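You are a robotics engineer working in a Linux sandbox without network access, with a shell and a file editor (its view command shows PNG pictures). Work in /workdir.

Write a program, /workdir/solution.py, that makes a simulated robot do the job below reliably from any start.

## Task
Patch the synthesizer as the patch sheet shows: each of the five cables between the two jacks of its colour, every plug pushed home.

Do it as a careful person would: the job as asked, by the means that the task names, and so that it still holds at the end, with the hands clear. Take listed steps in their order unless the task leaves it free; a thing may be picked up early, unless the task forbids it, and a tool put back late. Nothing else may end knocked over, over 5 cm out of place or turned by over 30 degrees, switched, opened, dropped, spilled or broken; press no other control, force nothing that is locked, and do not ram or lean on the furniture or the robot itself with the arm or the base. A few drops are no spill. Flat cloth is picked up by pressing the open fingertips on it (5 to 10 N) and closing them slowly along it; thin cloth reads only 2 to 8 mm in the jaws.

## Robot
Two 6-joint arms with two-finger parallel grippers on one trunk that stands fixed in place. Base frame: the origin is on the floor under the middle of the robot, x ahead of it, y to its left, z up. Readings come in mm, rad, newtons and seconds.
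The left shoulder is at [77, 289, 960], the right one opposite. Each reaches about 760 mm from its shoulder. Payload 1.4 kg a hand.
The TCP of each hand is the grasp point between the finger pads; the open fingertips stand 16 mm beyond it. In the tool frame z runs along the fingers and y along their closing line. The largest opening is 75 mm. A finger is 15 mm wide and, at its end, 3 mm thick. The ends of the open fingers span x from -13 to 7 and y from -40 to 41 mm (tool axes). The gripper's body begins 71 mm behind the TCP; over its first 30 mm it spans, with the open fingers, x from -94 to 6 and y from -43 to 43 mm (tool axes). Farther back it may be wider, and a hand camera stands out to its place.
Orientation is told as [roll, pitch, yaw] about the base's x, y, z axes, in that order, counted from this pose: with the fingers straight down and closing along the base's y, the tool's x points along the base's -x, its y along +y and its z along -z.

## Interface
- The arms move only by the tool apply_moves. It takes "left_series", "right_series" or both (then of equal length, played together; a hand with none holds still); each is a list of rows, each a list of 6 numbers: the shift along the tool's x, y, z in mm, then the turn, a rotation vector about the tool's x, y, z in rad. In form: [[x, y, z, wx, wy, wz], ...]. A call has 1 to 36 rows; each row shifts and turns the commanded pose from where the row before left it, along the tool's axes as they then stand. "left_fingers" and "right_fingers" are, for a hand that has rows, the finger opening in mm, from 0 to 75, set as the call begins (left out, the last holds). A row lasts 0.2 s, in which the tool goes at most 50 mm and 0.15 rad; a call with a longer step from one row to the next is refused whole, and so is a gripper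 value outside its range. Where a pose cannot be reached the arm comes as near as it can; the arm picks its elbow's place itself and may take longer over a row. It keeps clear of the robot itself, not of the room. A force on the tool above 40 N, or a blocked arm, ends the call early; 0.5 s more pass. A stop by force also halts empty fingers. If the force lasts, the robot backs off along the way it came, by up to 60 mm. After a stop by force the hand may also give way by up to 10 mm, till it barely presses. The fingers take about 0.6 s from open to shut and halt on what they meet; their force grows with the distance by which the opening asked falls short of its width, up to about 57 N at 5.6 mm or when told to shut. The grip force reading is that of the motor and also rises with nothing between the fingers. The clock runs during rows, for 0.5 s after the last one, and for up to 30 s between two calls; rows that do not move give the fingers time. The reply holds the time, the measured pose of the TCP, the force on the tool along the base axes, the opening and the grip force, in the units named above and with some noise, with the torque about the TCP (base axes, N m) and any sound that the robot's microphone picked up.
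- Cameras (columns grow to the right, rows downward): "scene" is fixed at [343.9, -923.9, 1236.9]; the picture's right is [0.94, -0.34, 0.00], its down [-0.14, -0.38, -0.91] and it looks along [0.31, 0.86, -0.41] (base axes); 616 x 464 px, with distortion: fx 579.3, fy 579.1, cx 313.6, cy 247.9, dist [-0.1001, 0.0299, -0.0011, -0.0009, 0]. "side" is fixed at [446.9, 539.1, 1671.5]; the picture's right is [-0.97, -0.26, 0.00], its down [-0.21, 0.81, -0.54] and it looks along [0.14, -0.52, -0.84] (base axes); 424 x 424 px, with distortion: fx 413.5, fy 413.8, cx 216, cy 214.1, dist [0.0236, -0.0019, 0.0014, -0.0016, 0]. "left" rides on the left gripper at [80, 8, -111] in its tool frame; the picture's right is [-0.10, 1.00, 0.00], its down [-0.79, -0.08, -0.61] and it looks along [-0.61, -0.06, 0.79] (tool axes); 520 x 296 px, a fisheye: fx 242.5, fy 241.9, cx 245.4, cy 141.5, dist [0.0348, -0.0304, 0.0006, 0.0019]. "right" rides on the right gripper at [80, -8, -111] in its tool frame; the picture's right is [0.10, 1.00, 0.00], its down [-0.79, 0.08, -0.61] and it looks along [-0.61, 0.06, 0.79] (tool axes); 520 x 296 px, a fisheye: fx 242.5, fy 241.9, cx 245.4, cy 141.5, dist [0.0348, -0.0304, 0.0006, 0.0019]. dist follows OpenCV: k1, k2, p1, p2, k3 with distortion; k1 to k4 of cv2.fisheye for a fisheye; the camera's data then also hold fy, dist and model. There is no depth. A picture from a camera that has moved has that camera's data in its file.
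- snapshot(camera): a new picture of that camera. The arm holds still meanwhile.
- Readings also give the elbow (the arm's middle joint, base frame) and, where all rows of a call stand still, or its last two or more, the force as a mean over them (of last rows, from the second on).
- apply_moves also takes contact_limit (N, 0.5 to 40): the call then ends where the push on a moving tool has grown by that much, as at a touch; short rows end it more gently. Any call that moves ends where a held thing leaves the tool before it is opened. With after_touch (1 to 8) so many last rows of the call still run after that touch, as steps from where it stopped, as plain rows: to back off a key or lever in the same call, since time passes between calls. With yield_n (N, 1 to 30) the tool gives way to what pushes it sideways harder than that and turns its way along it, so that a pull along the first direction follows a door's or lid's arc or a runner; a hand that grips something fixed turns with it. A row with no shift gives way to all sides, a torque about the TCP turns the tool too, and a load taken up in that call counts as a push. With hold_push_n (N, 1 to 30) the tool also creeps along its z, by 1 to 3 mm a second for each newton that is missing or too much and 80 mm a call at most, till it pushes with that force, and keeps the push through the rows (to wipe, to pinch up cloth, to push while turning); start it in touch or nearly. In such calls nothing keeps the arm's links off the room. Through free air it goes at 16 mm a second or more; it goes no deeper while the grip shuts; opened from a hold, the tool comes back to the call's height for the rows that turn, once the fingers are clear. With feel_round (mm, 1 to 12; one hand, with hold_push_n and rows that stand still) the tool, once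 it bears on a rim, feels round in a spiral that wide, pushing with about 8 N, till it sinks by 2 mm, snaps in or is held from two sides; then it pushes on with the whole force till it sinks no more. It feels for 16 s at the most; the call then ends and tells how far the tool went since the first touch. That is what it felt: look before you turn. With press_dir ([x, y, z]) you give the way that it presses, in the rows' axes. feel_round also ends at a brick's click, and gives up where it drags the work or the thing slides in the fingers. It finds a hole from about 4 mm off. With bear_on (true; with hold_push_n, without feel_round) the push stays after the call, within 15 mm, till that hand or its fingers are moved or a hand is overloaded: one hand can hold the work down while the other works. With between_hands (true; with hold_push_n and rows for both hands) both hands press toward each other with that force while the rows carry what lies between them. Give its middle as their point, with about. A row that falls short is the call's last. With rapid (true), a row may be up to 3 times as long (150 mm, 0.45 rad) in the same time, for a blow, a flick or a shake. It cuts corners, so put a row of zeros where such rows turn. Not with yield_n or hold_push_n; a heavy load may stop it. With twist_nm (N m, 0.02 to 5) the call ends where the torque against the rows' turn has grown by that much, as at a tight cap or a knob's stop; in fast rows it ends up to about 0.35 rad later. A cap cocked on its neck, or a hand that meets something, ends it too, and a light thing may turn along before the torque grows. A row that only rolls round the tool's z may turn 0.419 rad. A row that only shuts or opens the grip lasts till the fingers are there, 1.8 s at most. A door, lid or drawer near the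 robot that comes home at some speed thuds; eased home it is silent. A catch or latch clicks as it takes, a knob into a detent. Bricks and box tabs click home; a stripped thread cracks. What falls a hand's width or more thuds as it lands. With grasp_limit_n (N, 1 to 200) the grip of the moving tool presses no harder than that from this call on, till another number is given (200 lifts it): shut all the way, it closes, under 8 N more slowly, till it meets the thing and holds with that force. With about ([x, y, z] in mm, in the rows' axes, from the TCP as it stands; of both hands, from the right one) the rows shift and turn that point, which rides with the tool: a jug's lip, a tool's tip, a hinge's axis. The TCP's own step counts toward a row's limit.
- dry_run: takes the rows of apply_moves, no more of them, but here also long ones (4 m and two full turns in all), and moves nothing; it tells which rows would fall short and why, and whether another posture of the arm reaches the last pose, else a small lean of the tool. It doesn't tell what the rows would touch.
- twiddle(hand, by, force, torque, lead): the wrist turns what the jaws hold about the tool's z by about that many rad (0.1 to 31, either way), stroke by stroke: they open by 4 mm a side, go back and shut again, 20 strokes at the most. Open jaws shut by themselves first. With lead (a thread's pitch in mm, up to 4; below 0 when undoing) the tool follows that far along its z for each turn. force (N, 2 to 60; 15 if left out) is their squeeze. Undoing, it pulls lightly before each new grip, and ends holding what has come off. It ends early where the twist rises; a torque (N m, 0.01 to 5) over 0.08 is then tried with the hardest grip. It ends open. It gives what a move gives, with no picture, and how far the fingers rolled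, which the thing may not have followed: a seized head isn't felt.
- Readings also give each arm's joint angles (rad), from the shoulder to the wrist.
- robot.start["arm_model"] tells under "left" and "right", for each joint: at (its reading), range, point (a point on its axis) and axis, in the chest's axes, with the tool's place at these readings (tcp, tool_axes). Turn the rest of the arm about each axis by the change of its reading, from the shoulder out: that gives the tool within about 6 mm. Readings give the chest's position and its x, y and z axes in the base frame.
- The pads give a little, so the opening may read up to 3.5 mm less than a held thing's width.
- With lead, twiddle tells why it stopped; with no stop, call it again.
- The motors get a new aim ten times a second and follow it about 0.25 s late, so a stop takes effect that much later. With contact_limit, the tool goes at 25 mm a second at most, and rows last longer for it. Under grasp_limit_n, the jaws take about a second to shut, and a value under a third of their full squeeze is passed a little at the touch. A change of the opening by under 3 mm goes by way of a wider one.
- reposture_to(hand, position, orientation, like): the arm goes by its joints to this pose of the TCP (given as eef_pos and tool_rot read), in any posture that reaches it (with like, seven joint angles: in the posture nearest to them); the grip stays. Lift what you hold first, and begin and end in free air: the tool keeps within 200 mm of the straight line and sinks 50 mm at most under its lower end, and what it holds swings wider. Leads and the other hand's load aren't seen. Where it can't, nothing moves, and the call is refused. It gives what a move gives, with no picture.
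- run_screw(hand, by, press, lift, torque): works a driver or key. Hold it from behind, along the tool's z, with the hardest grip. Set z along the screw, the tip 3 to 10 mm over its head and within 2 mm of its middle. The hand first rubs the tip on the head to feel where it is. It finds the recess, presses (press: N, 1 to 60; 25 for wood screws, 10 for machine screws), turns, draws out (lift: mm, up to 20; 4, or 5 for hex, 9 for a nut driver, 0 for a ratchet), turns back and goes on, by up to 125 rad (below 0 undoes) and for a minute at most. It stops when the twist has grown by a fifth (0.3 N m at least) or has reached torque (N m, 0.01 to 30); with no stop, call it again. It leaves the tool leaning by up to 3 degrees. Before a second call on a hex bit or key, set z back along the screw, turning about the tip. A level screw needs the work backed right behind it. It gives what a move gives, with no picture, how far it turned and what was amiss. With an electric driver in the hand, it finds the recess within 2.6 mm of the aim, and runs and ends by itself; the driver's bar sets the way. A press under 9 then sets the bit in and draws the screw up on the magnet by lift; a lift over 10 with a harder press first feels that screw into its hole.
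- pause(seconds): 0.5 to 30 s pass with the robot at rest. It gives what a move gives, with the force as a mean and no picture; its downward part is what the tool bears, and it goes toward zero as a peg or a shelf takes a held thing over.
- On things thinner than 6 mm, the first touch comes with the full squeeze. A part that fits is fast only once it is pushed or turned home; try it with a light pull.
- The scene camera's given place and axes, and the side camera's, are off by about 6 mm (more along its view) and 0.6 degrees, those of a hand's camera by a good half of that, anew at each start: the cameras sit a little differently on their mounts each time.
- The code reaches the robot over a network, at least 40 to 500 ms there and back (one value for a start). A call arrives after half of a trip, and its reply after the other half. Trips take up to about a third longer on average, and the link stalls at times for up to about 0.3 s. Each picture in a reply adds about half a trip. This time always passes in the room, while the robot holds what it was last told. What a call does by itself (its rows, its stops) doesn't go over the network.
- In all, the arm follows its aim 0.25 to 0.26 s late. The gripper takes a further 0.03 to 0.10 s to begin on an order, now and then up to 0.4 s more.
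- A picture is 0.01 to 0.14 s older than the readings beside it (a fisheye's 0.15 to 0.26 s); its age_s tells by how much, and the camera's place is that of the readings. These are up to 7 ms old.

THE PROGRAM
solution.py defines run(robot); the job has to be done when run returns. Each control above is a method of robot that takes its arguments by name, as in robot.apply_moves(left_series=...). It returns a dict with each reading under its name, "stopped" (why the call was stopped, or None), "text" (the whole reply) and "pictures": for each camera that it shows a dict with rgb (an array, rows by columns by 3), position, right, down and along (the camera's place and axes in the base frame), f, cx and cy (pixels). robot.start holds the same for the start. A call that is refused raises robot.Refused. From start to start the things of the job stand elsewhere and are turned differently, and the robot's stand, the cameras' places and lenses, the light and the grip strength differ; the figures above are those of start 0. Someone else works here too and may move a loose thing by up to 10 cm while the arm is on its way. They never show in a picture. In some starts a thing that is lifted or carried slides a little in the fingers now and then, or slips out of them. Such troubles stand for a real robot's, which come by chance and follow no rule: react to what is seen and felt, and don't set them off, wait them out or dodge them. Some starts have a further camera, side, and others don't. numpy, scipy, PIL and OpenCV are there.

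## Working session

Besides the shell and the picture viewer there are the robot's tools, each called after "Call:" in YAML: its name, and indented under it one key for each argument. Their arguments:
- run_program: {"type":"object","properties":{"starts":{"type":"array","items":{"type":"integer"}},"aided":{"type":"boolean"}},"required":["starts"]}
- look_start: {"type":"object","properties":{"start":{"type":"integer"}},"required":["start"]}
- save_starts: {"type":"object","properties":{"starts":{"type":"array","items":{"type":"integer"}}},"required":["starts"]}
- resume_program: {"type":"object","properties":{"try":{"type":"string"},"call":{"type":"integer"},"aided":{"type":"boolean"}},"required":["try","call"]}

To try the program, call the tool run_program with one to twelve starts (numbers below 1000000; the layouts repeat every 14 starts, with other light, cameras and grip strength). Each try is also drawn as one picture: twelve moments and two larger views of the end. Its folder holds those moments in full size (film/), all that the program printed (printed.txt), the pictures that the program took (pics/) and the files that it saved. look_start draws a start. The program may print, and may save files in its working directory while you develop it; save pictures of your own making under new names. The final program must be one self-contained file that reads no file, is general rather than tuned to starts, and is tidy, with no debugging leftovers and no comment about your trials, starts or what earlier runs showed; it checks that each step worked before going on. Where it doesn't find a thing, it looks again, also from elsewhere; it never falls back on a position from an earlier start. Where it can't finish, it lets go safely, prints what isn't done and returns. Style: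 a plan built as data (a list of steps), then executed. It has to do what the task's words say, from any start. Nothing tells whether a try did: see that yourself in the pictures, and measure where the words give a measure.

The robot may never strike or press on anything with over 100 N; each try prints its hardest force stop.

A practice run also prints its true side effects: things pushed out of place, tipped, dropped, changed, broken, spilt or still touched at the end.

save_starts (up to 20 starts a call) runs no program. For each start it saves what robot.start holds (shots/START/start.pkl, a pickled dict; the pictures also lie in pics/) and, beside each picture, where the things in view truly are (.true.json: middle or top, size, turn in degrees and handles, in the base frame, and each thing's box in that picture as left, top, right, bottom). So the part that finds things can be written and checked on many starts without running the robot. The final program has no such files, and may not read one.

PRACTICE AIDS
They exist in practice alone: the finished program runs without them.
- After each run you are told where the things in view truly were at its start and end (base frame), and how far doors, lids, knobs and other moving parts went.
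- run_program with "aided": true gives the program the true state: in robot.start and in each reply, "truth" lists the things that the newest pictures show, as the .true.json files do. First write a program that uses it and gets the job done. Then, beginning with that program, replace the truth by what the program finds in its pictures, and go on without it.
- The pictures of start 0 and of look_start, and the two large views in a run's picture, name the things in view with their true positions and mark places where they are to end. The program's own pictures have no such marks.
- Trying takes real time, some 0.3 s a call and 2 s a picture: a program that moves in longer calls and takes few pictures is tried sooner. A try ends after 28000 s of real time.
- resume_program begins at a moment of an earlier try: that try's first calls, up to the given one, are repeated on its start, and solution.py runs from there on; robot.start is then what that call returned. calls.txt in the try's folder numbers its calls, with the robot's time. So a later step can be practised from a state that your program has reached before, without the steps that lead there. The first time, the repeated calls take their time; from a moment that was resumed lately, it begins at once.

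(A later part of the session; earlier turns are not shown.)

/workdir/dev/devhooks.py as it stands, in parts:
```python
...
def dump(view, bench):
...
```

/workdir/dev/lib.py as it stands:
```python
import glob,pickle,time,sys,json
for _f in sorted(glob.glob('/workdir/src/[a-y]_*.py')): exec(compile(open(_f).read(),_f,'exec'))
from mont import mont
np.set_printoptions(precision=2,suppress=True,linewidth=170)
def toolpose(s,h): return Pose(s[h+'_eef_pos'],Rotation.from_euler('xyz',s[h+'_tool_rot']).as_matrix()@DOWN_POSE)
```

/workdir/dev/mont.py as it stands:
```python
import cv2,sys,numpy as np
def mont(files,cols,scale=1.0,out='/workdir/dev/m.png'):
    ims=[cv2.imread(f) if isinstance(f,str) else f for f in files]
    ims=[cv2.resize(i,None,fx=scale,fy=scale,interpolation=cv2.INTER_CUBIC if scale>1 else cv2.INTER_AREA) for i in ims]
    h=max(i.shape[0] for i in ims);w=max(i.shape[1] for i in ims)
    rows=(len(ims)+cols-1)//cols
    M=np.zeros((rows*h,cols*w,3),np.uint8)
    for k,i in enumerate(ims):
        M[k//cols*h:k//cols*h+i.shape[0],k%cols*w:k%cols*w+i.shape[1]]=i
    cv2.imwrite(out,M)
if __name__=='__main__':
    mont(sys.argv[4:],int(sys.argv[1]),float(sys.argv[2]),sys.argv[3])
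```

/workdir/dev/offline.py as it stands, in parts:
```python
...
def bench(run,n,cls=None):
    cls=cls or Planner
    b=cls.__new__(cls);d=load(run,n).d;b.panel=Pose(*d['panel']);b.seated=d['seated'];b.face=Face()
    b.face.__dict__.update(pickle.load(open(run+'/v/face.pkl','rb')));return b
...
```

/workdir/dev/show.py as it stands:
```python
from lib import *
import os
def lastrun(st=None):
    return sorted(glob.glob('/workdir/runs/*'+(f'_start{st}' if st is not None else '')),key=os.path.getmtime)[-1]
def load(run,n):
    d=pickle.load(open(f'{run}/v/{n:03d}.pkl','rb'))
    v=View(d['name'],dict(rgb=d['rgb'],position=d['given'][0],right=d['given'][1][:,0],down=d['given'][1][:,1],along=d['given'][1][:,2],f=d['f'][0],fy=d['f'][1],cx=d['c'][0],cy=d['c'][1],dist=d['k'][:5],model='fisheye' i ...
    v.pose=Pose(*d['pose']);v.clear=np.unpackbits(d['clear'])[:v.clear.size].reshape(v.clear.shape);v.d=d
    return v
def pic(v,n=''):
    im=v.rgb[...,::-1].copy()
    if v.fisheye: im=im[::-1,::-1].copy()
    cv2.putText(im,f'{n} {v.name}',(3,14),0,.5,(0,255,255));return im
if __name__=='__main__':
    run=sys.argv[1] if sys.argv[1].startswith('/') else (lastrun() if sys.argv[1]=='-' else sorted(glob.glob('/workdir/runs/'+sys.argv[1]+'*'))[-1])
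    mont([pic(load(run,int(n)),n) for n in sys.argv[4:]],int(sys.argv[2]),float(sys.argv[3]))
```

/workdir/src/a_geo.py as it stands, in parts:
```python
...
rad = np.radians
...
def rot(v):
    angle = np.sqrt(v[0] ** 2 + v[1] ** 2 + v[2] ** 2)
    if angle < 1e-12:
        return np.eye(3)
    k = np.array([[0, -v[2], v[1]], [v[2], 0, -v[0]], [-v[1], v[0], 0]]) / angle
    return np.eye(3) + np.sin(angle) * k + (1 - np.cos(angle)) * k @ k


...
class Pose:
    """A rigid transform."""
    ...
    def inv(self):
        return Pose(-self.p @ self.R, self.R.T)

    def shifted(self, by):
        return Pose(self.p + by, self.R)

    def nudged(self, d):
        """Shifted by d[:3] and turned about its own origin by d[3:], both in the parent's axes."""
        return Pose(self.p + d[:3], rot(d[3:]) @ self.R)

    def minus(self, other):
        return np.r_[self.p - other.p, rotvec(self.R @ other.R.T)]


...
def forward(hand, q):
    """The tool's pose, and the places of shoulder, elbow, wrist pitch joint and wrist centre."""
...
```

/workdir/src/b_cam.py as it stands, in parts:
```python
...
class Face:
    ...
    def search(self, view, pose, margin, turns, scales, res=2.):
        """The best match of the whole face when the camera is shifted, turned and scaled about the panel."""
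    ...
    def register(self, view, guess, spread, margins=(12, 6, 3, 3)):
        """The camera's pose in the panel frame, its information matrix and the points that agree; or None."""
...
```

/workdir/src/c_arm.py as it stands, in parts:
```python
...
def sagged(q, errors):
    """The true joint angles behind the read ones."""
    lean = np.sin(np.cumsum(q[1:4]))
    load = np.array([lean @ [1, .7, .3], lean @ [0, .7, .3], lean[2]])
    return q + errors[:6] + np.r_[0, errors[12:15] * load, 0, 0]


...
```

Call:
run_program:
  starts: [2,10,8,12,101,203]
  aided: true

```text
start 2: the program ran to its end; ended at 89 s after 44 calls; force stops 0; side effects: none; picture: runs/012_start2/film.png
truly, at the start (base frame, mm): red patch cable middle [579.0, 285.0, 746.0]; red patch plug middle [470.0, 307.0, 750.0], turned -90.0 degrees; red patch plug middle [470.0, 263.0, 750.0], turned -90.0 degrees; yellow patch cable middle [579.0, 190.0, 746.0]; yellow patch plug middle [470.0, 212.0, 750.0], turned -90.0 degrees; yellow patch plug middle [470.0, 168.0, 750.0], turned -90.0 degrees; green patch cable middle [579.0, -290.0, 746.0]; green patch plug middle [470.0, -268.0, 750.0], turned -90.0 degrees; green patch plug middle [470.0, -312.0, 750.0], turned -90.0 degrees; blue patch cable middle [579.0, -385.0, 746.0]; blue patch plug middle [470.0, -363.0, 750.0], turned -90.0 degrees; blue patch plug middle [470.0, -407.0, 750.0], turned -90.0 degrees; purple patch cable middle [710.0, -21.0, 746.0]; purple patch plug middle [688.0, -130.0, 750.0], turned 0.0 degrees; purple patch plug middle [732.0, -130.0, 750.0], turned 0.0 degrees; desk synthesizer middle [525.0, -50.0, 777.0], turned -90.0 degrees
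truly, at the end (base frame, mm): red patch cable middle [579.0, 285.0, 746.0]; red patch plug middle [470.0, 307.0, 750.0], turned -90.0 degrees; red patch plug middle [470.0, 263.0, 750.0], turned -90.0 degrees; yellow patch cable middle [579.0, 190.0, 746.0]; yellow patch plug middle [470.0, 212.0, 750.0], turned -90.0 degrees; yellow patch plug middle [470.0, 168.0, 750.0], turned -90.0 degrees; green patch cable middle [579.0, -290.0, 746.0]; green patch plug middle [470.0, -268.0, 750.0], turned -90.0 degrees; green patch plug middle [470.0, -312.0, 750.0], turned -90.0 degrees; blue patch cable middle [579.0, -385.0, 746.0]; blue patch plug middle [470.0, -363.0, 750.0], turned -90.0 degrees; blue patch plug middle [470.0, -407.0, 750.0], turned -90.0 degrees; purple patch cable middle [710.0, -21.0, 746.0]; purple patch plug middle [688.0, -130.0, 750.0], turned 0.0 degrees; purple patch plug middle [732.0, -130.0, 750.0], turned 0.0 degrees; desk synthesizer middle [525.0, -50.0, 777.0], turned -90.0 degrees

start 10: the program ran to its end; ended at 103 s after 44 calls; force stops 0; side effects: none; picture: runs/012_start10/film.png
truly, at the start (base frame, mm): red patch cable middle [562.0, 393.0, 746.0]; red patch plug middle [452.0, 409.0, 750.0], turned -87.0 degrees; red patch plug middle [455.0, 365.0, 750.0], turned -87.0 degrees; yellow patch cable middle [568.0, 299.0, 746.0]; yellow patch plug middle [458.0, 314.0, 750.0], turned -87.0 degrees; yellow patch plug middle [460.0, 270.0, 750.0], turned -87.0 degrees; green patch cable middle [595.0, -180.0, 746.0]; green patch plug middle [485.0, -165.0, 750.0], turned -87.0 degrees; green patch plug middle [488.0, -209.0, 750.0], turned -87.0 degrees; blue patch cable middle [600.0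, -275.0, 746.0]; blue patch plug middle [491.0, -260.0, 750.0], turned -87.0 degrees; blue patch plug middle [493.0, -304.0, 750.0], turned -87.0 degrees; purple patch cable middle [711.0, 95.0, 746.0]; purple patch plug middle [695.0, -14.0, 750.0], turned 3.0 degrees; purple patch plug middle [739.0, -12.0, 750.0], turned 3.0 degrees; desk synthesizer middle [528.0, 56.0, 777.0], turned -87.0 degrees
truly, at the end (base frame, mm): red patch cable middle [562.0, 393.0, 746.0]; red patch plug middle [452.0, 409.0, 750.0], turned -87.0 degrees; red patch plug middle [455.0, 365.0, 750.0], turned -87.0 degrees; yellow patch cable middle [568.0, 299.0, 746.0]; yellow patch plug middle [458.0, 314.0, 750.0], turned -87.0 degrees; yellow patch plug middle [460.0, 270.0, 750.0], turned -87.0 degrees; green patch cable middle [595.0, -180.0, 746.0]; green patch plug middle [485.0, -165.0, 750.0], turned -87.0 degrees; green patch plug middle [488.0, -209.0, 750.0], turned -87.0 degrees; blue patch cable middle [600.0, -275.0, 746.0]; blue patch plug middle [491.0, -260.0, 750.0], turned -87.0 degrees; blue patch plug middle [493.0, -304.0, 750.0], turned -87.0 degrees; purple patch cable middle [711.0, 95.0, 746.0]; purple patch plug middle [695.0, -14.0, 750.0], turned 3.0 degrees; purple patch plug middle [739.0, -12.0, 750.0], turned 3.0 degrees; desk synthesizer middle [528.0, 56.0, 777.0], turned -87.0 degrees

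start 8: the program ran to its end; ended at 92 s after 44 calls; force stops 0; side effects: none; picture: runs/012_start8/film.png
truly, at the start (base frame, mm): red patch cable middle [737.0, 301.0, 746.0]; red patch plug middle [675.0, 393.0, 750.0], turned -134.0 degrees; red patch plug middle [644.0, 361.0, 750.0], turned -134.0 degrees; yellow patch cable middle [671.0, 233.0, 746.0]; yellow patch plug middle [608.0, 325.0, 750.0], turned -134.0 degrees; yellow patch plug middle [578.0, 293.0, 750.0], turned -134.0 degrees; green patch cable middle [337.0, -111.0, 746.0]; green patch plug middle [274.0, -20.0, 750.0], turned -134.0 degrees; green patch plug middle [244.0, -51.0, 750.0], turned -134.0 degrees; blue patch cable middle [271.0, -179.0, 746.0]; blue patch plug middle [208.0, -88.0, 750.0], turned -134.0 degrees; blue patch plug middle [177.0, -119.0, 750.0], turned -134.0 degrees; purple patch cable middle [618.0, -10.0, 746.0]; purple patch plug middle [527.0, -72.0, 750.0], turned -44.0 degrees; purple patch plug middle [558.0, -103.0, 750.0], turned -44.0 degrees; desk synthesizer middle [465.0, 99.0, 777.0], turned -134.0 degrees
truly, at the end (base frame, mm): red patch cable middle [737.0, 301.0, 746.0]; red patch plug middle [675.0, 393.0, 750.0], turned -134.0 degrees; red patch plug middle [644.0, 361.0, 750.0], turned -134.0 degrees; yellow patch cable middle [671.0, 233.0, 746.0]; yellow patch plug middle [608.0, 325.0, 750.0], turned -134.0 degrees; yellow patch plug middle [578.0, 293.0, 750.0], turned -134.0 degrees; green patch cable middle [337.0, -111.0, 746.0]; green patch plug middle [274.0, -20.0, 750.0], turned -134.0 degrees; green patch plug middle [244.0, -51.0, 750.0], turned -134.0 degrees; blue patch cable middle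 [271.0, -179.0, 746.0]; blue patch plug middle [208.0, -88.0, 750.0], turned -134.0 degrees; blue patch plug middle [177.0, -119.0, 750.0], turned -134.0 degrees; purple patch cable middle [618.0, -10.0, 746.0]; purple patch plug middle [527.0, -72.0, 750.0], turned -44.0 degrees; purple patch plug middle [558.0, -103.0, 750.0], turned -44.0 degrees; orange band t-shirt middle [441.0, -472.0, 771.0], its own corners (two of the hem, then the upper outer ends) [[496.0, -528.0, 737.0], [438.0, -484.0, 737.0], [473.0, -373.0, 736.0], [421.0, -569.0, 736.0]], the middle of its top edge [392.0, -404.0, 740.0], 19% lying open

start 12: the program ran to its end; ended at 90 s after 44 calls; force stops 0; side effects: none; picture: runs/012_start12/film.png
truly, at the start (base frame, mm): red patch cable middle [269.0, 182.0, 746.0]; red patch plug middle [176.0, 121.0, 750.0], turned -45.0 degrees; red patch plug middle [207.0, 90.0, 750.0], turned -45.0 degrees; yellow patch cable middle [336.0, 115.0, 746.0]; yellow patch plug middle [244.0, 54.0, 750.0], turned -45.0 degrees; yellow patch plug middle [275.0, 23.0, 750.0], turned -45.0 degrees; green patch cable middle [675.0, -224.0, 746.0]; green patch plug middle [583.0, -286.0, 750.0], turned -45.0 degrees; green patch plug middle [614.0, -317.0, 750.0], turned -45.0 degrees; blue patch cable middle [742.0, -291.0, 746.0]; blue patch plug middle [650.0, -353.0, 750.0], turned -45.0 degrees; blue patch plug middle [681.0, -384.0, 750.0], turned -45.0 degrees; purple patch cable middle [578.0, 59.0, 746.0]; purple patch plug middle [639.0, -34.0, 750.0], turned 45.0 degrees; purple patch plug middle [671.0, -3.0, 750.0], turned 45.0 degrees; desk synthesizer middle [468.0, -93.0, 777.0], turned -45.0 degrees
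truly, at the end (base frame, mm): red patch cable middle [269.0, 182.0, 746.0]; red patch plug middle [176.0, 121.0, 750.0], turned -45.0 degrees; red patch plug middle [207.0, 90.0, 750.0], turned -45.0 degrees; yellow patch cable middle [336.0, 115.0, 746.0]; yellow patch plug middle [244.0, 54.0, 750.0], turned -45.0 degrees; yellow patch plug middle [275.0, 23.0, 750.0], turned -45.0 degrees; green patch cable middle [675.0, -224.0, 746.0]; green patch plug middle [583.0, -286.0, 750.0], turned -45.0 degrees; green patch plug middle [614.0, -317.0, 750.0], turned -45.0 degrees; blue patch cable middle [742.0, -291.0, 746.0]; blue patch plug middle [650.0, -353.0, 750.0], turned -45.0 degrees; blue patch plug middle [681.0, -384.0, 750.0], turned -45.0 degrees; purple patch cable middle [578.0, 59.0, 746.0]; purple patch plug middle [639.0, -34.0, 750.0], turned 45.0 degrees; purple patch plug middle [671.0, -3.0, 750.0], turned 45.0 degrees; teal band t-shirt middle [448.0, 478.0, 771.0], its own corners (two of the hem, then the upper outer ends) [[391.0, 423.0, 737.0], [435.0, 481.0, 737.0], [546.0, 447.0, 736.0], [350.0, 499.0, 736.0]], the middle of its top edge [515.0, 528.0, 740.0], 19% lying open

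start 101: the program ran to its end; ended at 99 s after 44 calls; force stops 0; side effects: none; picture: runs/012_start101/film.png
truly, at the start (base frame, mm): red patch cable middle [578.0, 291.0, 746.0]; red patch plug middle [469.0, 314.0, 750.0], turned -90.0 degrees; red patch plug middle [469.0, 270.0, 750.0], turned -90.0 degrees; yellow patch cable middle [578.0, 196.0, 746.0]; yellow patch plug middle [469.0, 219.0, 750.0], turned -90.0 degrees; yellow patch plug middle [469.0, 175.0, 750.0], turned -90.0 degrees; green patch cable middle [575.0, -283.0, 746.0]; green patch plug middle [466.0, -261.0, 750.0], turned -90.0 degrees; green patch plug middle [466.0, -305.0, 750.0], turned -90.0 degrees; blue patch cable middle [574.0, -379.0, 746.0]; blue patch plug middle [466.0, -356.0, 750.0], turned -90.0 degrees; blue patch plug middle [466.0, -400.0, 750.0], turned -90.0 degrees; purple patch cable middle [708.0, -16.0, 746.0]; purple patch plug middle [685.0, -125.0, 750.0], turned 0.0 degrees; purple patch plug middle [729.0, -125.0, 750.0], turned 0.0 degrees; desk synthesizer middle [522.0, -44.0, 777.0], turned -90.0 degrees
truly, at the end (base frame, mm): red patch cable middle [578.0, 291.0, 746.0]; red patch plug middle [469.0, 314.0, 750.0], turned -90.0 degrees; red patch plug middle [469.0, 270.0, 750.0], turned -90.0 degrees; yellow patch cable middle [578.0, 196.0, 746.0]; yellow patch plug middle [469.0, 219.0, 750.0], turned -90.0 degrees; yellow patch plug middle [469.0, 175.0, 750.0], turned -90.0 degrees; green patch cable middle [575.0, -283.0, 746.0]; green patch plug middle [466.0, -261.0, 750.0], turned -90.0 degrees; green patch plug middle [466.0, -305.0, 750.0], turned -90.0 degrees; blue patch cable middle [574.0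, -379.0, 746.0]; blue patch plug middle [466.0, -356.0, 750.0], turned -90.0 degrees; blue patch plug middle [466.0, -400.0, 750.0], turned -90.0 degrees; purple patch cable middle [708.0, -16.0, 746.0]; purple patch plug middle [685.0, -125.0, 750.0], turned 0.0 degrees; purple patch plug middle [729.0, -125.0, 750.0], turned 0.0 degrees; desk synthesizer middle [522.0, -44.0, 777.0], turned -90.0 degrees

start 203: the program ran to its end; ended at 94 s after 44 calls; force stops 0; side effects: none; picture: runs/012_start203/film.png
truly, at the start (base frame, mm): red patch cable middle [579.0, 285.0, 746.0]; red patch plug middle [470.0, 307.0, 750.0], turned -90.0 degrees; red patch plug middle [470.0, 263.0, 750.0], turned -90.0 degrees; yellow patch cable middle [579.0, 190.0, 746.0]; yellow patch plug middle [470.0, 212.0, 750.0], turned -90.0 degrees; yellow patch plug middle [470.0, 168.0, 750.0], turned -90.0 degrees; green patch cable middle [579.0, -290.0, 746.0]; green patch plug middle [470.0, -268.0, 750.0], turned -90.0 degrees; green patch plug middle [470.0, -312.0, 750.0], turned -90.0 degrees; blue patch cable middle [579.0, -385.0, 746.0]; blue patch plug middle [470.0, -363.0, 750.0], turned -90.0 degrees; blue patch plug middle [470.0, -407.0, 750.0], turned -90.0 degrees; purple patch cable middle [710.0, -21.0, 746.0]; purple patch plug middle [688.0, -130.0, 750.0], turned 0.0 degrees; purple patch plug middle [732.0, -130.0, 750.0], turned 0.0 degrees; desk synthesizer middle [525.0, -50.0, 777.0], turned -90.0 degrees
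truly, at the end (base frame, mm): red patch cable middle [579.0, 285.0, 746.0]; red patch plug middle [470.0, 307.0, 750.0], turned -90.0 degrees; red patch plug middle [470.0, 263.0, 750.0], turned -90.0 degrees; yellow patch cable middle [579.0, 190.0, 746.0]; yellow patch plug middle [470.0, 212.0, 750.0], turned -90.0 degrees; yellow patch plug middle [470.0, 168.0, 750.0], turned -90.0 degrees; green patch cable middle [579.0, -290.0, 746.0]; green patch plug middle [470.0, -268.0, 750.0], turned -90.0 degrees; green patch plug middle [470.0, -312.0, 750.0], turned -90.0 degrees; blue patch cable middle [579.0, -385.0, 746.0]; blue patch plug middle [470.0, -363.0, 750.0], turned -90.0 degrees; blue patch plug middle [470.0, -407.0, 750.0], turned -90.0 degrees; purple patch cable middle [710.0, -21.0, 746.0]; purple patch plug middle [688.0, -130.0, 750.0], turned 0.0 degrees; purple patch plug middle [732.0, -130.0, 750.0], turned 0.0 degrees; desk synthesizer middle [525.0, -50.0, 777.0], turned -90.0 degrees
```

```bash
cd /workdir/runs; for d in 012*; do echo $d; grep '^wall\|^WRIST\|^REPO\|TEXT\|^errors\|^panel\|Trace\|Error' $d/log.txt | cut -c1-220; done
```

```text
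012_start10
wall 1798055239.0719116
errors left [ 0.9  0.2  0.7  2.5 -1.4 -2.7] [-1.1  0.8 -0.5] [-0.1 -0.1 -0.1 -0.1  0.1 -0.1]
errors right [ 0.9  0.6  0.   1.8 -2.8 -0.2] [ 2.9 -0.5 -0.6] [-0.1 -0.3  0.   0.  -0.   0.2]
panel [515.1  54.9 792.7] 3.5796229769930434 rms 0.4516315616671665
WRIST left 76.2 cmd [ 10. 100.  65. 125.   0.   0.] diff [-0. -1.  2. -1.  0.  0.] err [ 0.1 -0.2  1.5] F [-2.  -0.6 -1. ] [ 0.2  0.1 -0.1]
WRIST left 77.8 cmd [ 10. 100.  65. 135.   0.   0.] diff [-0. -1.  1. -1.  0.  0.] err [ 0.4  0.  -0.5] F [-1.5  0.6 -1.4] [ 0.2 -0.3 -0.2]
WRIST left 79.5 cmd [ 10. 100.  65. 142.   0.   0.] diff [-0.  0.  1. -0.  0.  0.] err [-0.1 -0.5 -1.3] F [ 2.1  0.6 -0.2] [-0.2 -0.1  0.3]
WRIST left 81.3 cmd [ 10. 100.  65. 150.   0.   0.] diff [-0. -1.  1. -6.  0.  0.] err [13.5  1.5 -2.6] F [-1.9 -0.4 -1.9] [ 0.  -2.1 -0.3]
WRIST left 84.8 cmd [ 10.  60. 140. 150.   0.   0.] diff [-0.  1. -0. -0. -0. -0.] err [ 0.6 -0.2 -1.3] F [ 1.8 -0.6  0.2] [-0.2  0.2  0.1]
REPOSTURE 86.0 [-0.7  0.1  0.2 -0.   0.3 -0.1]
WRIST left 87.7 cmd [ 10.  60. 140. 110.   0.   0.] diff [-0.  0. -1.  1.  0.  0.] err [-0.4 -0.4  1.1] F [-2.3  0.8  0.4] [ 0.3 -0.3 -0.4]
WRIST right 91.5 cmd [-10. 100.  65. 125.   0.   0.] diff [-0. -1.  0.  0.  1. -0.] err [-0.5  0.3  1.5] F [-0.2  0.3 -0.7] [0.1 0.1 0.3]
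WRIST right 93.2 cmd [-10. 100.  65. 135.   0.   0.] diff [ 0.  0. -0.  0.  0.  0.] err [0.6 0.2 0.7] F [-1.9  0.8 -1.3] [-0.2 -0.3  0.4]
WRIST right 94.8 cmd [-10. 100.  65. 142.   0.   0.] diff [-0. -1.  1. -1. -0.  0.] err [-0.  -0.8 -0. ] F [ 1.8 -0.1  0.7] [ 0.3  0.4 -0.1]
WRIST right 96.5 cmd [-10. 100.  65. 150.   0.   0.] diff [-0. -0.  1. -1. -0.  0.] err [ 0.1 -0.6 -1.6] F [ 2.9  0.6 -0.2] [-0.1  0.2 -0.1]
WRIST right 100.0 cmd [-10.  60. 140. 150.   0.   0.] diff [-0. -0.  0. -0. -0.  0.] err [-0.5 -0.6  0.1] F [-1.2  0.1 -0.3] [ 0.2  0.  -0.2]
REPOSTURE 101.2 [-0.2 -0.4  0.5  0.   0.1 -0.1]
WRIST right 102.9 cmd [-10.  60. 140. 110.   0.   0.] diff [-0.  0. -0.  1. -0.  0.] err [-1.  -0.2  0.7] F [-0.9 -0.2 -0.3] [ 0.  -0.2 -0.1]
wall 1798055307.109184
012_start101
wall 1798055256.466093
errors left [ 0.2  0.4 -0.6 -3.2  0.3 -1.3] [-0.7 -0.  -2.2] [-0.4  0.  -0.  -0.2  0.   0.3]
errors right [ 0.7 -0.3 -0.4 -4.8 -0.9 -2.6] [ 4.1 -0.4 -1.5] [ 0.4  0.  -0.   0.4 -0.2 -0.1]
panel [540.6 -42.9 793.8] 0.21082037413139207 rms 0.5141662274018652
WRIST left 74.6 cmd [ 10. 100.  65. 125.   0.   0.] diff [-0. -1.  1.  0. -0. -0.] err [-1.7 -2.   0.7] F [-3.7 -0.4  0. ] [-0.3  0.3  0.1]
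WRIST left 76.1 cmd [ 10. 100.  65. 135.   0.   0.] diff [-0. -1.  2. -2. -0. -0.] err [-0.2 -0.9 -0.9] F [1.5 0.1 0.4] [-0.2  0.   0. ]
WRIST left 77.5 cmd [ 10. 100.  65. 142.   0.   0.] diff [-0. -0.  1. -1. -0. -0.] err [ 0.6 -1.  -0.7] F [ 1.2  0.1 -0.7] [0.1 0.  0. ]
WRIST left 79.1 cmd [ 10. 100.  65. 150.   0.   0.] diff [-0. -1.  1. -1. -0. -0.] err [ 0.1 -0.6 -0.1] F [-1.9  0.1 -1.5] [ 0.3 -0.1 -0.1]
WRIST left 82.4 cmd [ 10.  60. 140. 150.   0.   0.] diff [-0.  0.  0. -1. -0. -0.] err [ 1.8 -0.4 -2.5] F [ 2.3  0.2 -0.3] [ 0.4 -0.3  0.1]
REPOSTURE 83.5 [-0.1  0.4 -0.5 -0.   0.1  0.1]
WRIST left 85.1 cmd [ 10.  60. 140. 110.   0.   0.] diff [-0. -0.  1. -0.  0. -0.] err [-1.6 -0.  -0.9] F [ 2.5  0.8 -0.4] [ 0.1 -0.2 -0.1]
WRIST right 88.6 cmd [-10. 100.  65. 125.   0.   0.] diff [ 0.  2. -5.  3.  0.  0.] err [1.2 2.3 0.9] F [ 5.1 -1.   0.4] [-0.1  0.1  0.5]
WRIST right 90.2 cmd [-10. 100.  65. 135.   0.   0.] diff [ 0.  1. -3.  1. -0.  0.] err [1.8 0.7 0.2] F [ 1.3 -0.3  1.1] [0.2 0.  0.3]
WRIST right 91.7 cmd [-10. 100.  65. 142.   0.   0.] diff [ 0.  0. -1.  1.  0.  0.] err [0.5 0.1 0.3] F [-1.3  0.2 -0.5] [ 0.  -0.5  0.3]
WRIST right 93.2 cmd [-10. 100.  65. 150.   0.   0.] diff [ 0.  0.  0. -0. -0.  0.] err [-0.1  0.2 -1.4] F [ 0.5 -0.1  0.6] [-0.2 -0.3  0. ]
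WRIST right 96.6 cmd [-10.  60. 140. 150.   0.   0.] diff [-0.  1. -1.  0. -0. -0.] err [ 2.  -0.8 -0.9] F [ 1.9 -0.4  0.1] [-0.1 -0.2 -0.2]
REPOSTURE 97.7 [-0.4  0.5 -1.2  0.1  0.   0.1]
WRIST right 99.3 cmd [-10.  60. 140. 110.   0.   0.] diff [ 0. -0.  0.  0.  0. -0.] err [-1.6  1.   0.1] F [ 1.9  0.1 -0.5] [0.1 0.3 0.3]
wall 1798055327.3480418
012_start12
wall 1798055239.1207995
errors left [-2.3 -0.6 -0.4 -1.9  0.   1.1] [ 4.5 -0.8 -0.6] [-0.  -0.1  0.1  0.2  0.3  0.8]
errors right [-2.7 -0.2  0.7  2.9  1.2 -2.3] [-5.3 -2.5  4.4] [ 0.3 -0.1  0.1 -0.1 -0.1 -0.1]
panel [ 459.6 -109.6  800.6] 42.487220149596546 rms 0.6651397683874364
WRIST left 68.0 cmd [ 10. 100.  65. 125.   0.   0.] diff [ 0. -1.  2.  0. -0.  1.] err [-2.6  1.   1.6] F [-2.9 -0.1  0.2] [ 0.   0.3 -0.2]
WRIST left 69.4 cmd [ 10. 100.  65. 135.   0.   0.] diff [-0.  0. -0. -0. -0.  0.] err [ 1.  -0.9  0. ] F [3.  0.4 0. ] [-0.1  0.   0.1]
WRIST left 70.6 cmd [ 10. 100.  65. 142.   0.   0.] diff [-0.  0. -1.  1. -0.  0.] err [0.3 0.1 2.1] F [-1.1 -0.2 -0.4] [-0.2 -0.4  0. ]
WRIST left 72.0 cmd [ 10. 100.  65. 150.   0.   0.] diff [-0. -0.  0. -0. -0.  0.] err [ 0.4 -0.8  0.3] F [ 1.7 -0.1 -0.9] [-0.3 -0.5 -0.4]
WRIST left 75.1 cmd [ 10.  60. 140. 150.   0.   0.] diff [-0.  0.  1. -1. -0. -0.] err [ 0.2 -0.2 -2.2] F [2.  0.7 0. ] [-0.3  0.1 -0.4]
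REPOSTURE 76.0 [-0.6 -0.3 -0.7  0.  -0.  -0.1]
WRIST left 77.4 cmd [ 10.  60. 140. 110.   0.   0.] diff [ 0.  0. -0.  1. -0. -0.] err [-1.2  0.6  1.5] F [-2.8 -0.6 -0.2] [-0.1 -0.2  0.1]
WRIST right 80.8 cmd [-10. 100.  65. 125.   0.   0.] diff [-0. -1.  1. -1. -0. -0.] err [-0.5 -0.4  2.2] F [-4.6  0.8 -1.1] [-0.2  0.  -0.2]
WRIST right 82.2 cmd [-10. 100.  65. 135.   0.   0.] diff [ 0. -3.  6. -3. -0. -0.] err [-4.1  0.8 -1.2] F [ 4.4 -0.1  0.4] [0.1 0.2 0. ]
WRIST right 83.5 cmd [-10. 100.  65. 142.   0.   0.] diff [ 0. -2.  4. -2. -0. -0.] err [-1.4  0.2 -1.5] F [ 3.  -0.8  0. ] [-0.1 -0.1  0.1]
WRIST right 84.9 cmd [-10. 100.  65. 150.   0.   0.] diff [ 0. -1.  2. -4. -0. -0.] err [ 6.7 -1.  -0.4] F [ 1.9  0.  -0.9] [-0.2 -1.  -0.1]
WRIST right 88.1 cmd [-10.  60. 140. 150.   0.   0.] diff [ 0. -0.  1. -0. -0.  0.] err [-2.2  0.5 -0.5] F [2.8 0.1 0.2] [ 0.3 -0.2  0.1]
REPOSTURE 89.0 [-1.2 -0.2  0.1  0.   0.4 -0. ]
WRIST right 90.4 cmd [-10.  60. 140. 110.   0.   0.] diff [ 0.  0. -0.  0. -0.  0.] err [-0.1  0.2 -0.9] F [ 0.6 -0.3  0.4] [ 0.   0.3 -0.1]
wall 1798055300.9354663
012_start2
wall 1798055237.0600693
errors left [ 0.4 -0.  -4.3  7.5 -0.  -2.8] [-1.3  0.3  2.9] [-0.2 -0.3 -0.1  2.4 -0.4 -3.5]
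errors right [ 0.3  0.5  1.  -0.5 -1.6 -3. ] [ 2.5 -1.4 -0.1] [ 0.3 -0.3  0.  -0.1  0.   0. ]
panel [520.7 -54.3 788.7] 0.03871307534237174 rms 1.1223122263341343
WRIST left 67.1 cmd [ 10. 100.  65. 125.   0.   0.] diff [ 0.  0. -0. -0.  0.  0.] err [ 0.9  0.7 -0.9] F [-3.9 -0.3 -0.9] [0.2 0.2 0.2]
WRIST left 68.5 cmd [ 10. 100.  65. 135.   0.   0.] diff [ 0.  1. -2. -2. -0.  0.] err [ 6.3  1.1 -1.4] F [3.9 0.7 1. ] [ 0.1 -0.7  0. ]
WRIST left 69.9 cmd [ 10. 100.  65. 142.   0.   0.] diff [ 0.  0. -2. -8.  0. -0.] err [22.   3.2  0.4] F [-5.   0.3 -1.5] [ 0.3 -2.5 -0.2]
WRIST left 71.2 cmd [ 10. 100.  65. 150.   0.   0.] diff [  0.   0.  -1. -15.   0.  -0.] err [38.8  5.  -2.3] F [-5.9 -0.5 -2.5] [ 0.3 -5.5 -0.1]
WRIST left 74.4 cmd [ 10.  60. 140. 150.   0.   0.] diff [ 0.  0.  0. -4.  0. -0.] err [ 9.1  1.4 -5.6] F [ 1.7  0.  -1.3] [ 0.3 -1.5 -0.1]
REPOSTURE 75.3 [-1.4  0.2  0.1 -0.   0.4 -0.1]
WRIST left 76.7 cmd [ 10.  60. 140. 110.   0.   0.] diff [ 0.  0. -0.  1.  0.  0.] err [-0.2  0.3  0.4] F [-1.6  0.3  0. ] [ 0.3 -0.2  0.1]
WRIST right 80.0 cmd [-10. 100.  65. 125.   0.   0.] diff [ 0. -1.  2. -1.  0. -0.] err [-0.7  0.9 -2. ] F [ 2.9 -1.   0.8] [-0.2  0.   0.2]
WRIST right 81.4 cmd [-10. 100.  65. 135.   0.   0.] diff [ 0.  1. -2.  1. -0.  0.] err [ 0.9  0.4 -0.5] F [ 2.1 -0.1  0.1] [ 0.  -0.2  0.1]
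WRIST right 82.6 cmd [-10. 100.  65. 142.   0.   0.] diff [ 0.  1. -2.  1. -0.  0.] err [ 0.1  0.6 -1.2] F [ 2.7 -0.9  0.2] [0.2 0.  0. ]
WRIST right 84.0 cmd [-10. 100.  65. 150.   0.   0.] diff [ 0.  0.  0. -0. -0.  0.] err [ 0.7  0.4 -0.6] F [-1.8  0.2 -1.2] [ 0.   0.1 -0.1]
WRIST right 87.1 cmd [-10.  60. 140. 150.   0.   0.] diff [ 0.  1. -0.  0. -0.  0.] err [ 0.7  0.3 -0.3] F [ 1.1 -0.6 -0.5] [0.5 0.2 0.1]
REPOSTURE 88.0 [-1.   0.7 -0.3 -0.1  0.4  0.2]
WRIST right 89.4 cmd [-10.  60. 140. 110.   0.   0.] diff [ 0.  0. -0.  1. -0. -0.] err [-0.4 -0.1  0.5] F [-1.7  1.  -0.6] [ 0.  -0.3 -0.1]
wall 1798055294.86228
012_start203
wall 1798055255.607467
errors left [ 0.2 -0.3  0.8 -0.2  0.3  0.2] [-2.5 -0.8  1. ] [-0.1 -0.2  0.  -0.1  0.1  0.2]
errors right [ 0.6  0.1  0.  -0.2 -1.3  1.2] [2.1 4.  1. ] [-0.2 -0.2 -0.1  0.2 -0.1  0. ]
panel [523.4 -48.9 796.8] 0.13990089327874602 rms 0.44641621640398793
WRIST left 70.0 cmd [ 10. 100.  65. 125.   0.   0.] diff [ 0. -1.  3. -1. -0.  0.] err [-1.7 -0.4  0.6] F [-3.2 -0.4 -1. ] [ 0.   0.2 -0.1]
WRIST left 71.5 cmd [ 10. 100.  65. 135.   0.   0.] diff [-0. -2.  3. -2. -0.  0.] err [-1.4 -0.6 -1.4] F [ 3.3  0.3 -0.5] [ 0.3  0.1 -0.4]
WRIST left 72.8 cmd [ 10. 100.  65. 142.   0.   0.] diff [-0. -2.  4. -2. -0. -0.] err [-1.8 -0.9 -1.2] F [3.5 0.3 0.6] [-0.2  0.5  0.4]
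WRIST left 74.4 cmd [ 10. 100.  65. 150.   0.   0.] diff [ 0. -1.  1. -0. -0. -0.] err [-0.1 -0.1  1.3] F [-3.7 -0.1 -0.8] [-0.4 -0.3 -0.5]
WRIST left 77.7 cmd [ 10.  60. 140. 150.   0.   0.] diff [-0.  0.  0.  0. -0. -0.] err [-0.7 -0.9 -0.6] F [ 0.5 -0.8  0.1] [ 0.  -0.2 -0.1]
REPOSTURE 78.7 [-0.6 -0.3  0.1 -0.1  0.1  0. ]
WRIST left 80.2 cmd [ 10.  60. 140. 110.   0.   0.] diff [ 0.  0. -1.  1. -0. -0.] err [-0.2  0.3  0.8] F [-2.   0.2 -0.8] [-0.4  0.2  0.1]
WRIST right 83.7 cmd [-10. 100.  65. 125.   0.   0.] diff [ 0.  0. -0.  1.  0.  0.] err [-1.6  1.6  1.2] F [-5.4 -0.3 -0.7] [0.3 0.  0.2]
WRIST right 85.2 cmd [-10. 100.  65. 135.   0.   0.] diff [ 0. -0.  1. -1. -0.  0.] err [ 0.6  0.9 -0.7] F [ 2.9 -0.8  0.6] [-0.4  0.  -0.1]
WRIST right 86.5 cmd [-10. 100.  65. 142.   0.   0.] diff [ 0. -0.  0.  0. -0.  0.] err [-0.7  1.5  0.1] F [ 3.3 -0.7  0.9] [0.2 0.1 0. ]
WRIST right 88.1 cmd [-10. 100.  65. 150.   0.   0.] diff [ 0. -0.  1. -1.  0.  0.] err [ 0.5  0.8 -1.2] F [ 2.7 -0.2  0.8] [-0.2  0.   0.1]
WRIST right 91.4 cmd [-10.  60. 140. 150.   0.   0.] diff [ 0.  1. -0. -0. -0.  0.] err [ 0.7 -0.1 -1.1] F [ 2.3 -0.2 -1.3] [-0.2  0.4 -0.2]
REPOSTURE 92.5 [-0.5  0.9 -0.8  0.   0.4  0.1]
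WRIST right 94.0 cmd [-10.  60. 140. 110.   0.   0.] diff [-0.  0. -0.  1. -0. -0.] err [-1.3 -0.2  0.6] F [-1.3 -0.3 -0.4] [ 0.3  0.2 -0.2]
wall 1798055318.8238702
012_start8
wall 1798055238.7511454
errors left [ 0.2  0.7  0.1  3.1 -0.3 -0.5] [ 1.5  0.6 -0.2] [-0.3 -0.5 -0.  -0.5 -0.3 -0. ]
errors right [ 1.  -0.3 -0.1  1.4 -2.3 -4.6] [-1.   1.1  1.5] [-0.2 -0.2 -0.1  0.2  0.3  1. ]
panel [452.3  98.2 799.4] -43.96449343174953 rms 0.6496719521290654
WRIST left 69.8 cmd [ 10. 100.  65. 125.   0.   0.] diff [ 0. -0.  0.  1.  0.  0.] err [-1.8  2.5  0.8] F [ 4.6 -0.5  1.1] [-0.2 -0.1  0. ]
WRIST left 71.1 cmd [ 10. 100.  65. 135.   0.   0.] diff [ 0. -1.  2. -1.  0.  0.] err [-1.1  1.2 -1.5] F [3.4 1.1 0.1] [ 0.2 -0.3 -0.2]
WRIST left 72.5 cmd [ 10. 100.  65. 142.   0.   0.] diff [ 0. -1.  2. -1.  0.  0.] err [0.5 0.9 0.3] F [1.7 0.7 1.4] [-0.1  0.  -0.3]
WRIST left 73.8 cmd [ 10. 100.  65. 150.   0.   0.] diff [ 0. -0.  1. -4.  0.  0.] err [ 8.5  1.7 -1.9] F [ 3.8  0.7 -0.4] [ 0.  -1.6 -0.2]
WRIST left 77.0 cmd [ 10.  60. 140. 150.   0.   0.] diff [ 0. -1.  0.  1.  0.  0.] err [-1.4  0.5  1.8] F [ 1.9 -0.3  0.1] [-0.1  0.  -0.5]
REPOSTURE 77.9 [-0.4  0.9  0.8  0.  -0.   0. ]
WRIST left 79.2 cmd [ 10.  60. 140. 110.   0.   0.] diff [ 0. -0.  0.  0.  0.  0.] err [-1.3  0.4 -0.4] F [0.8 0.5 0.1] [ 0.   0.1 -0.1]
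WRIST right 82.6 cmd [-10. 100.  65. 125.   0.   0.] diff [ 0. -1.  2. -1.  1. -0.] err [-0.2  1.2  1.1] F [ 0.5 -0.4  0.5] [-0.1 -0.3  0.4]
WRIST right 84.0 cmd [-10. 100.  65. 135.   0.   0.] diff [-0. -1.  1. -1.  0.  0.] err [ 0.9 -0.3  0.5] F [-3.5  0.2 -0.7] [ 0.2  0.1 -0.2]
WRIST right 85.1 cmd [-10. 100.  65. 142.   0.   0.] diff [ 0. -0.  0. -0. -0.  0.] err [0.4 0.8 1.2] F [-2.5 -0.2 -0.9] [0.  0.  0.1]
WRIST right 86.5 cmd [-10. 100.  65. 150.   0.   0.] diff [ 0.  0. -1.  0. -0.  0.] err [1.4 0.5 1.7] F [-3.6  0.5 -0.3] [ 0.1 -0.2  0. ]
WRIST right 89.6 cmd [-10.  60. 140. 150.   0.   0.] diff [ 0. -0.  1. -0. -0.  0.] err [-1.5 -0.2 -0.6] F [-0.8 -0.5 -0.5] [ 0.1  0.  -0.4]
REPOSTURE 90.5 [-0.4  0.1  0.6  0.   0.1  0.1]
WRIST right 91.8 cmd [-10.  60. 140. 110.   0.   0.] diff [-0.  0. -0.  1.  0. -0.] err [-0.5 -0.1  0.4] F [-0.4  0.6  0.3] [-0.1  0.   0.1]
wall 1798055300.781071
```

```bash
cd /workdir/dev; cat > t24.py <<'E'
from offline import *
import lib
lib.log=lambda *a:None
A={}
for run in sorted(glob.glob('/workdir/runs/012*')):
    b=bench(run,3);P=None
    for n in range(1,20):
        if not os.path.exists(f'{run}/v/{n:03d}.pkl'): break
        v=load(run,n)
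        for t in v.d['truth'] or []:
            if 'synth' in t['name']: P=Pose(np.array(t['centre'])+[0,0,18.5],rot([0,0,rad(t['yaw']+90)]))@Pose([-2,0,0])
        if not v.fisheye: continue
        Pb=Pose(*v.d['panel']);g=b.face.search(v,Pb.inv()@v.pose,40,rad(np.arange(-9,10,3)),(.93,1,1.07))[1] if n<10 else Pb.inv()@v.pose
        f=b.face.register(v,g,(10,.06),(16,10,6,3,3));a=v.d['arms'][v.name]
        if f and len(f[2])>=15:
            rd=Pose(*a['reading']);mount=rd.inv()@v.given
            A.setdefault((run.split('start')[1],v.name),[]).append(dict(n=n,q=a['q'],reading=(rd.p,rd.R),mount=(mount.p,mount.R),seen=(f[0].p,f[0].R),info=f[1],np=len(f[2]),P=(P.p,P.R)))
pickle.dump(A,open('sight012.pkl','wb'))
E
python3 t24.py; cat > t25.py <<'E'
from lib import *
A=pickle.load(open('sight012.pkl','rb'))
rows=[]
for (st,hand),D in A.items():
    P=Pose(*D[0]['P'])
    for s in D: s['w']=np.linalg.cholesky(np.linalg.inv(np.linalg.inv(s['info']+1e-4*np.eye(6))+np.diag([.5]*3+[rad(.15)]*3)**2)).T
    sp=np.r_[rad([.5,.5,.3,5,5,5]),[2.]*3,[rad(.35)]*3,[rad(.3)]*3,[30.]*3]
    def res(z,raw=False):
        e=z*sp;out=[]
        for s in D:
            q=s['q'];T=(forward(hand,sagged(q,e))[0]@forward(hand,q)[0].inv()@Pose(*s['reading'])).shifted(e[15:18])
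            d=(P.inv()@T@Pose(*s['mount']).nudged(e[6:12])).minus(Pose(*s['seen']));out.append(d if raw else s['w']@d)
        return np.array(out) if raw else np.concatenate([z]+out)
    r=least_squares(res,np.zeros(18),loss='soft_l1',f_scale=2);e=r.x*sp
    q0=np.array([0,.4,1.5,np.pi-1.9,0,0]);pred=forward(hand,q0)[0].p-forward(hand,q0+np.r_[0,0,0,e[3:6]])[0].p
    print(st,hand,len(D),round(r.cost,1),'off',np.degrees(e[:6]).round(1),'cam',e[6:9].round(1),'sag',np.degrees(e[12:15]).round(1),'t',e[15:].round(1),'t-pred',(e[15:]-pred).round(1),'rms',(res(r.x,True).std(0)*[1,1,1,57,57,57]).round(1))
E
python3 t25.py
```

```text
10 left 6 13.0 off [-0.  -0.   0.   3.3 -1.1 -2.9] cam [-2.2  0.3 -2.6] sag [0.1 0.1 0. ] t [13.7  7.8 -2.3] t-pred [0.1 2.3 0.7] rms [0.5 0.4 0.5 0.1 0.1 0.2]
10 right 6 13.2 off [ 0.2  0.2  0.   2.1 -2.9 -0.3] cam [ 4.4 -1.7 -1.9] sag [0.2 0.  0.3] t [9.2 7.9 1. ] t-pred [ 0.3 -0.6  3. ] rms [0.3 0.4 0.5 0.1 0.1 0.1]
101 left 6 12.9 off [-0.1  0.1 -0.2 -3.4  0.5 -1.4] cam [-0.4  0.4 -3.9] sag [ 0.1 -0.   0.1] t [-17.9   0.1   2.7] t-pred [-3.4  0.4  0.5] rms [0.4 0.3 0.7 0.1 0.1 0.2]
101 right 6 8.3 off [ 0.2  0.  -0.1 -5.3 -0.8 -3. ] cam [ 4.1 -1.5 -1.1] sag [ 0.3 -0.1  0.2] t [-23.    3.9   4.6] t-pred [-0.4 -0.7  1.6] rms [0.2 0.3 0.5 0.1 0.1 0.1]
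12 left 6 16.2 off [ 0.1 -0.3 -0.  -2.4 -0.1  1. ] cam [ 7.2 -0.8  0.5] sag [0.2 0.1 0.7] t [-8.1 -1.7 -0.4] t-pred [ 2.  -1.2 -2. ] rms [0.5 0.5 0.4 0.1 0.1 0.1]
12 right 6 19.0 off [-0.1  0.1  0.1  3.   1.3 -2.4] cam [-5.8 -2.1  5.6] sag [-0.1  0.1 -0.1] t [13.4 -3.7 -3.3] t-pred [ 1.1 -1.9 -0.7] rms [0.2 0.3 1.  0.1 0.1 0.1]
2 left 5 91.8 off [ 0.5 -0.3 -0.8  3.3  0.1 -2.7] cam [1.  2.7 5.5] sag [ 2.9 -0.6 -1. ] t [ 4.2  1.6 27.5] t-pred [-9.5 -0.2 30.4] rms [2.5 1.  1.5 0.3 0.7 0.1]
2 right 6 13.5 off [ 0.4  0.   0.4  0.2 -1.4 -3. ] cam [ 2.3 -1.7 -1.6] sag [0.1 0.2 0.4] t [3.6 4.2 1.9] t-pred [ 2.9 -2.1  2.1] rms [0.2 0.6 0.5 0.1 0.1 0.1]
203 left 6 14.5 off [-0.  -0.3  0.1  0.4  0.5  0.2] cam [-1.8 -0.  -0.4] sag [0.2 0.2 0.1] t [ 1.8 -0.3 -2.8] t-pred [ 0.2  1.4 -2.5] rms [0.5 0.4 0.6 0.1 0.2 0.2]
203 right 6 14.2 off [ 0.1 -0.1  0.1 -0.2 -1.3  0.8] cam [3.1 3.2 2.8] sag [0.3 0.1 0.3] t [-1.5  3.   0.4] t-pred [-0.6 -0.1  0.3] rms [0.3 0.4 0.8 0.1 0.1 0.1]
8 left 6 22.0 off [ 0.2  0.1  0.2  3.  -0.5 -0.4] cam [ 1.   1.4 -1.1] sag [-0.1  0.1 -0. ] t [11.8  0.7 -4. ] t-pred [-0.8 -1.  -1.3] rms [0.3 0.6 1.5 0.1 0.1 0.2]
8 right 5 12.6 off [ 0.4 -0.2 -0.1  1.7 -1.9 -5.1] cam [-1.3  0.6  0.2] sag [0.1 0.1 0.5] t [ 8.6  5.6 -5.7] t-pred [ 1.8 -4.  -4.1] rms [0.9 0.6 0.3 0.1 0.2 0.1]
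```

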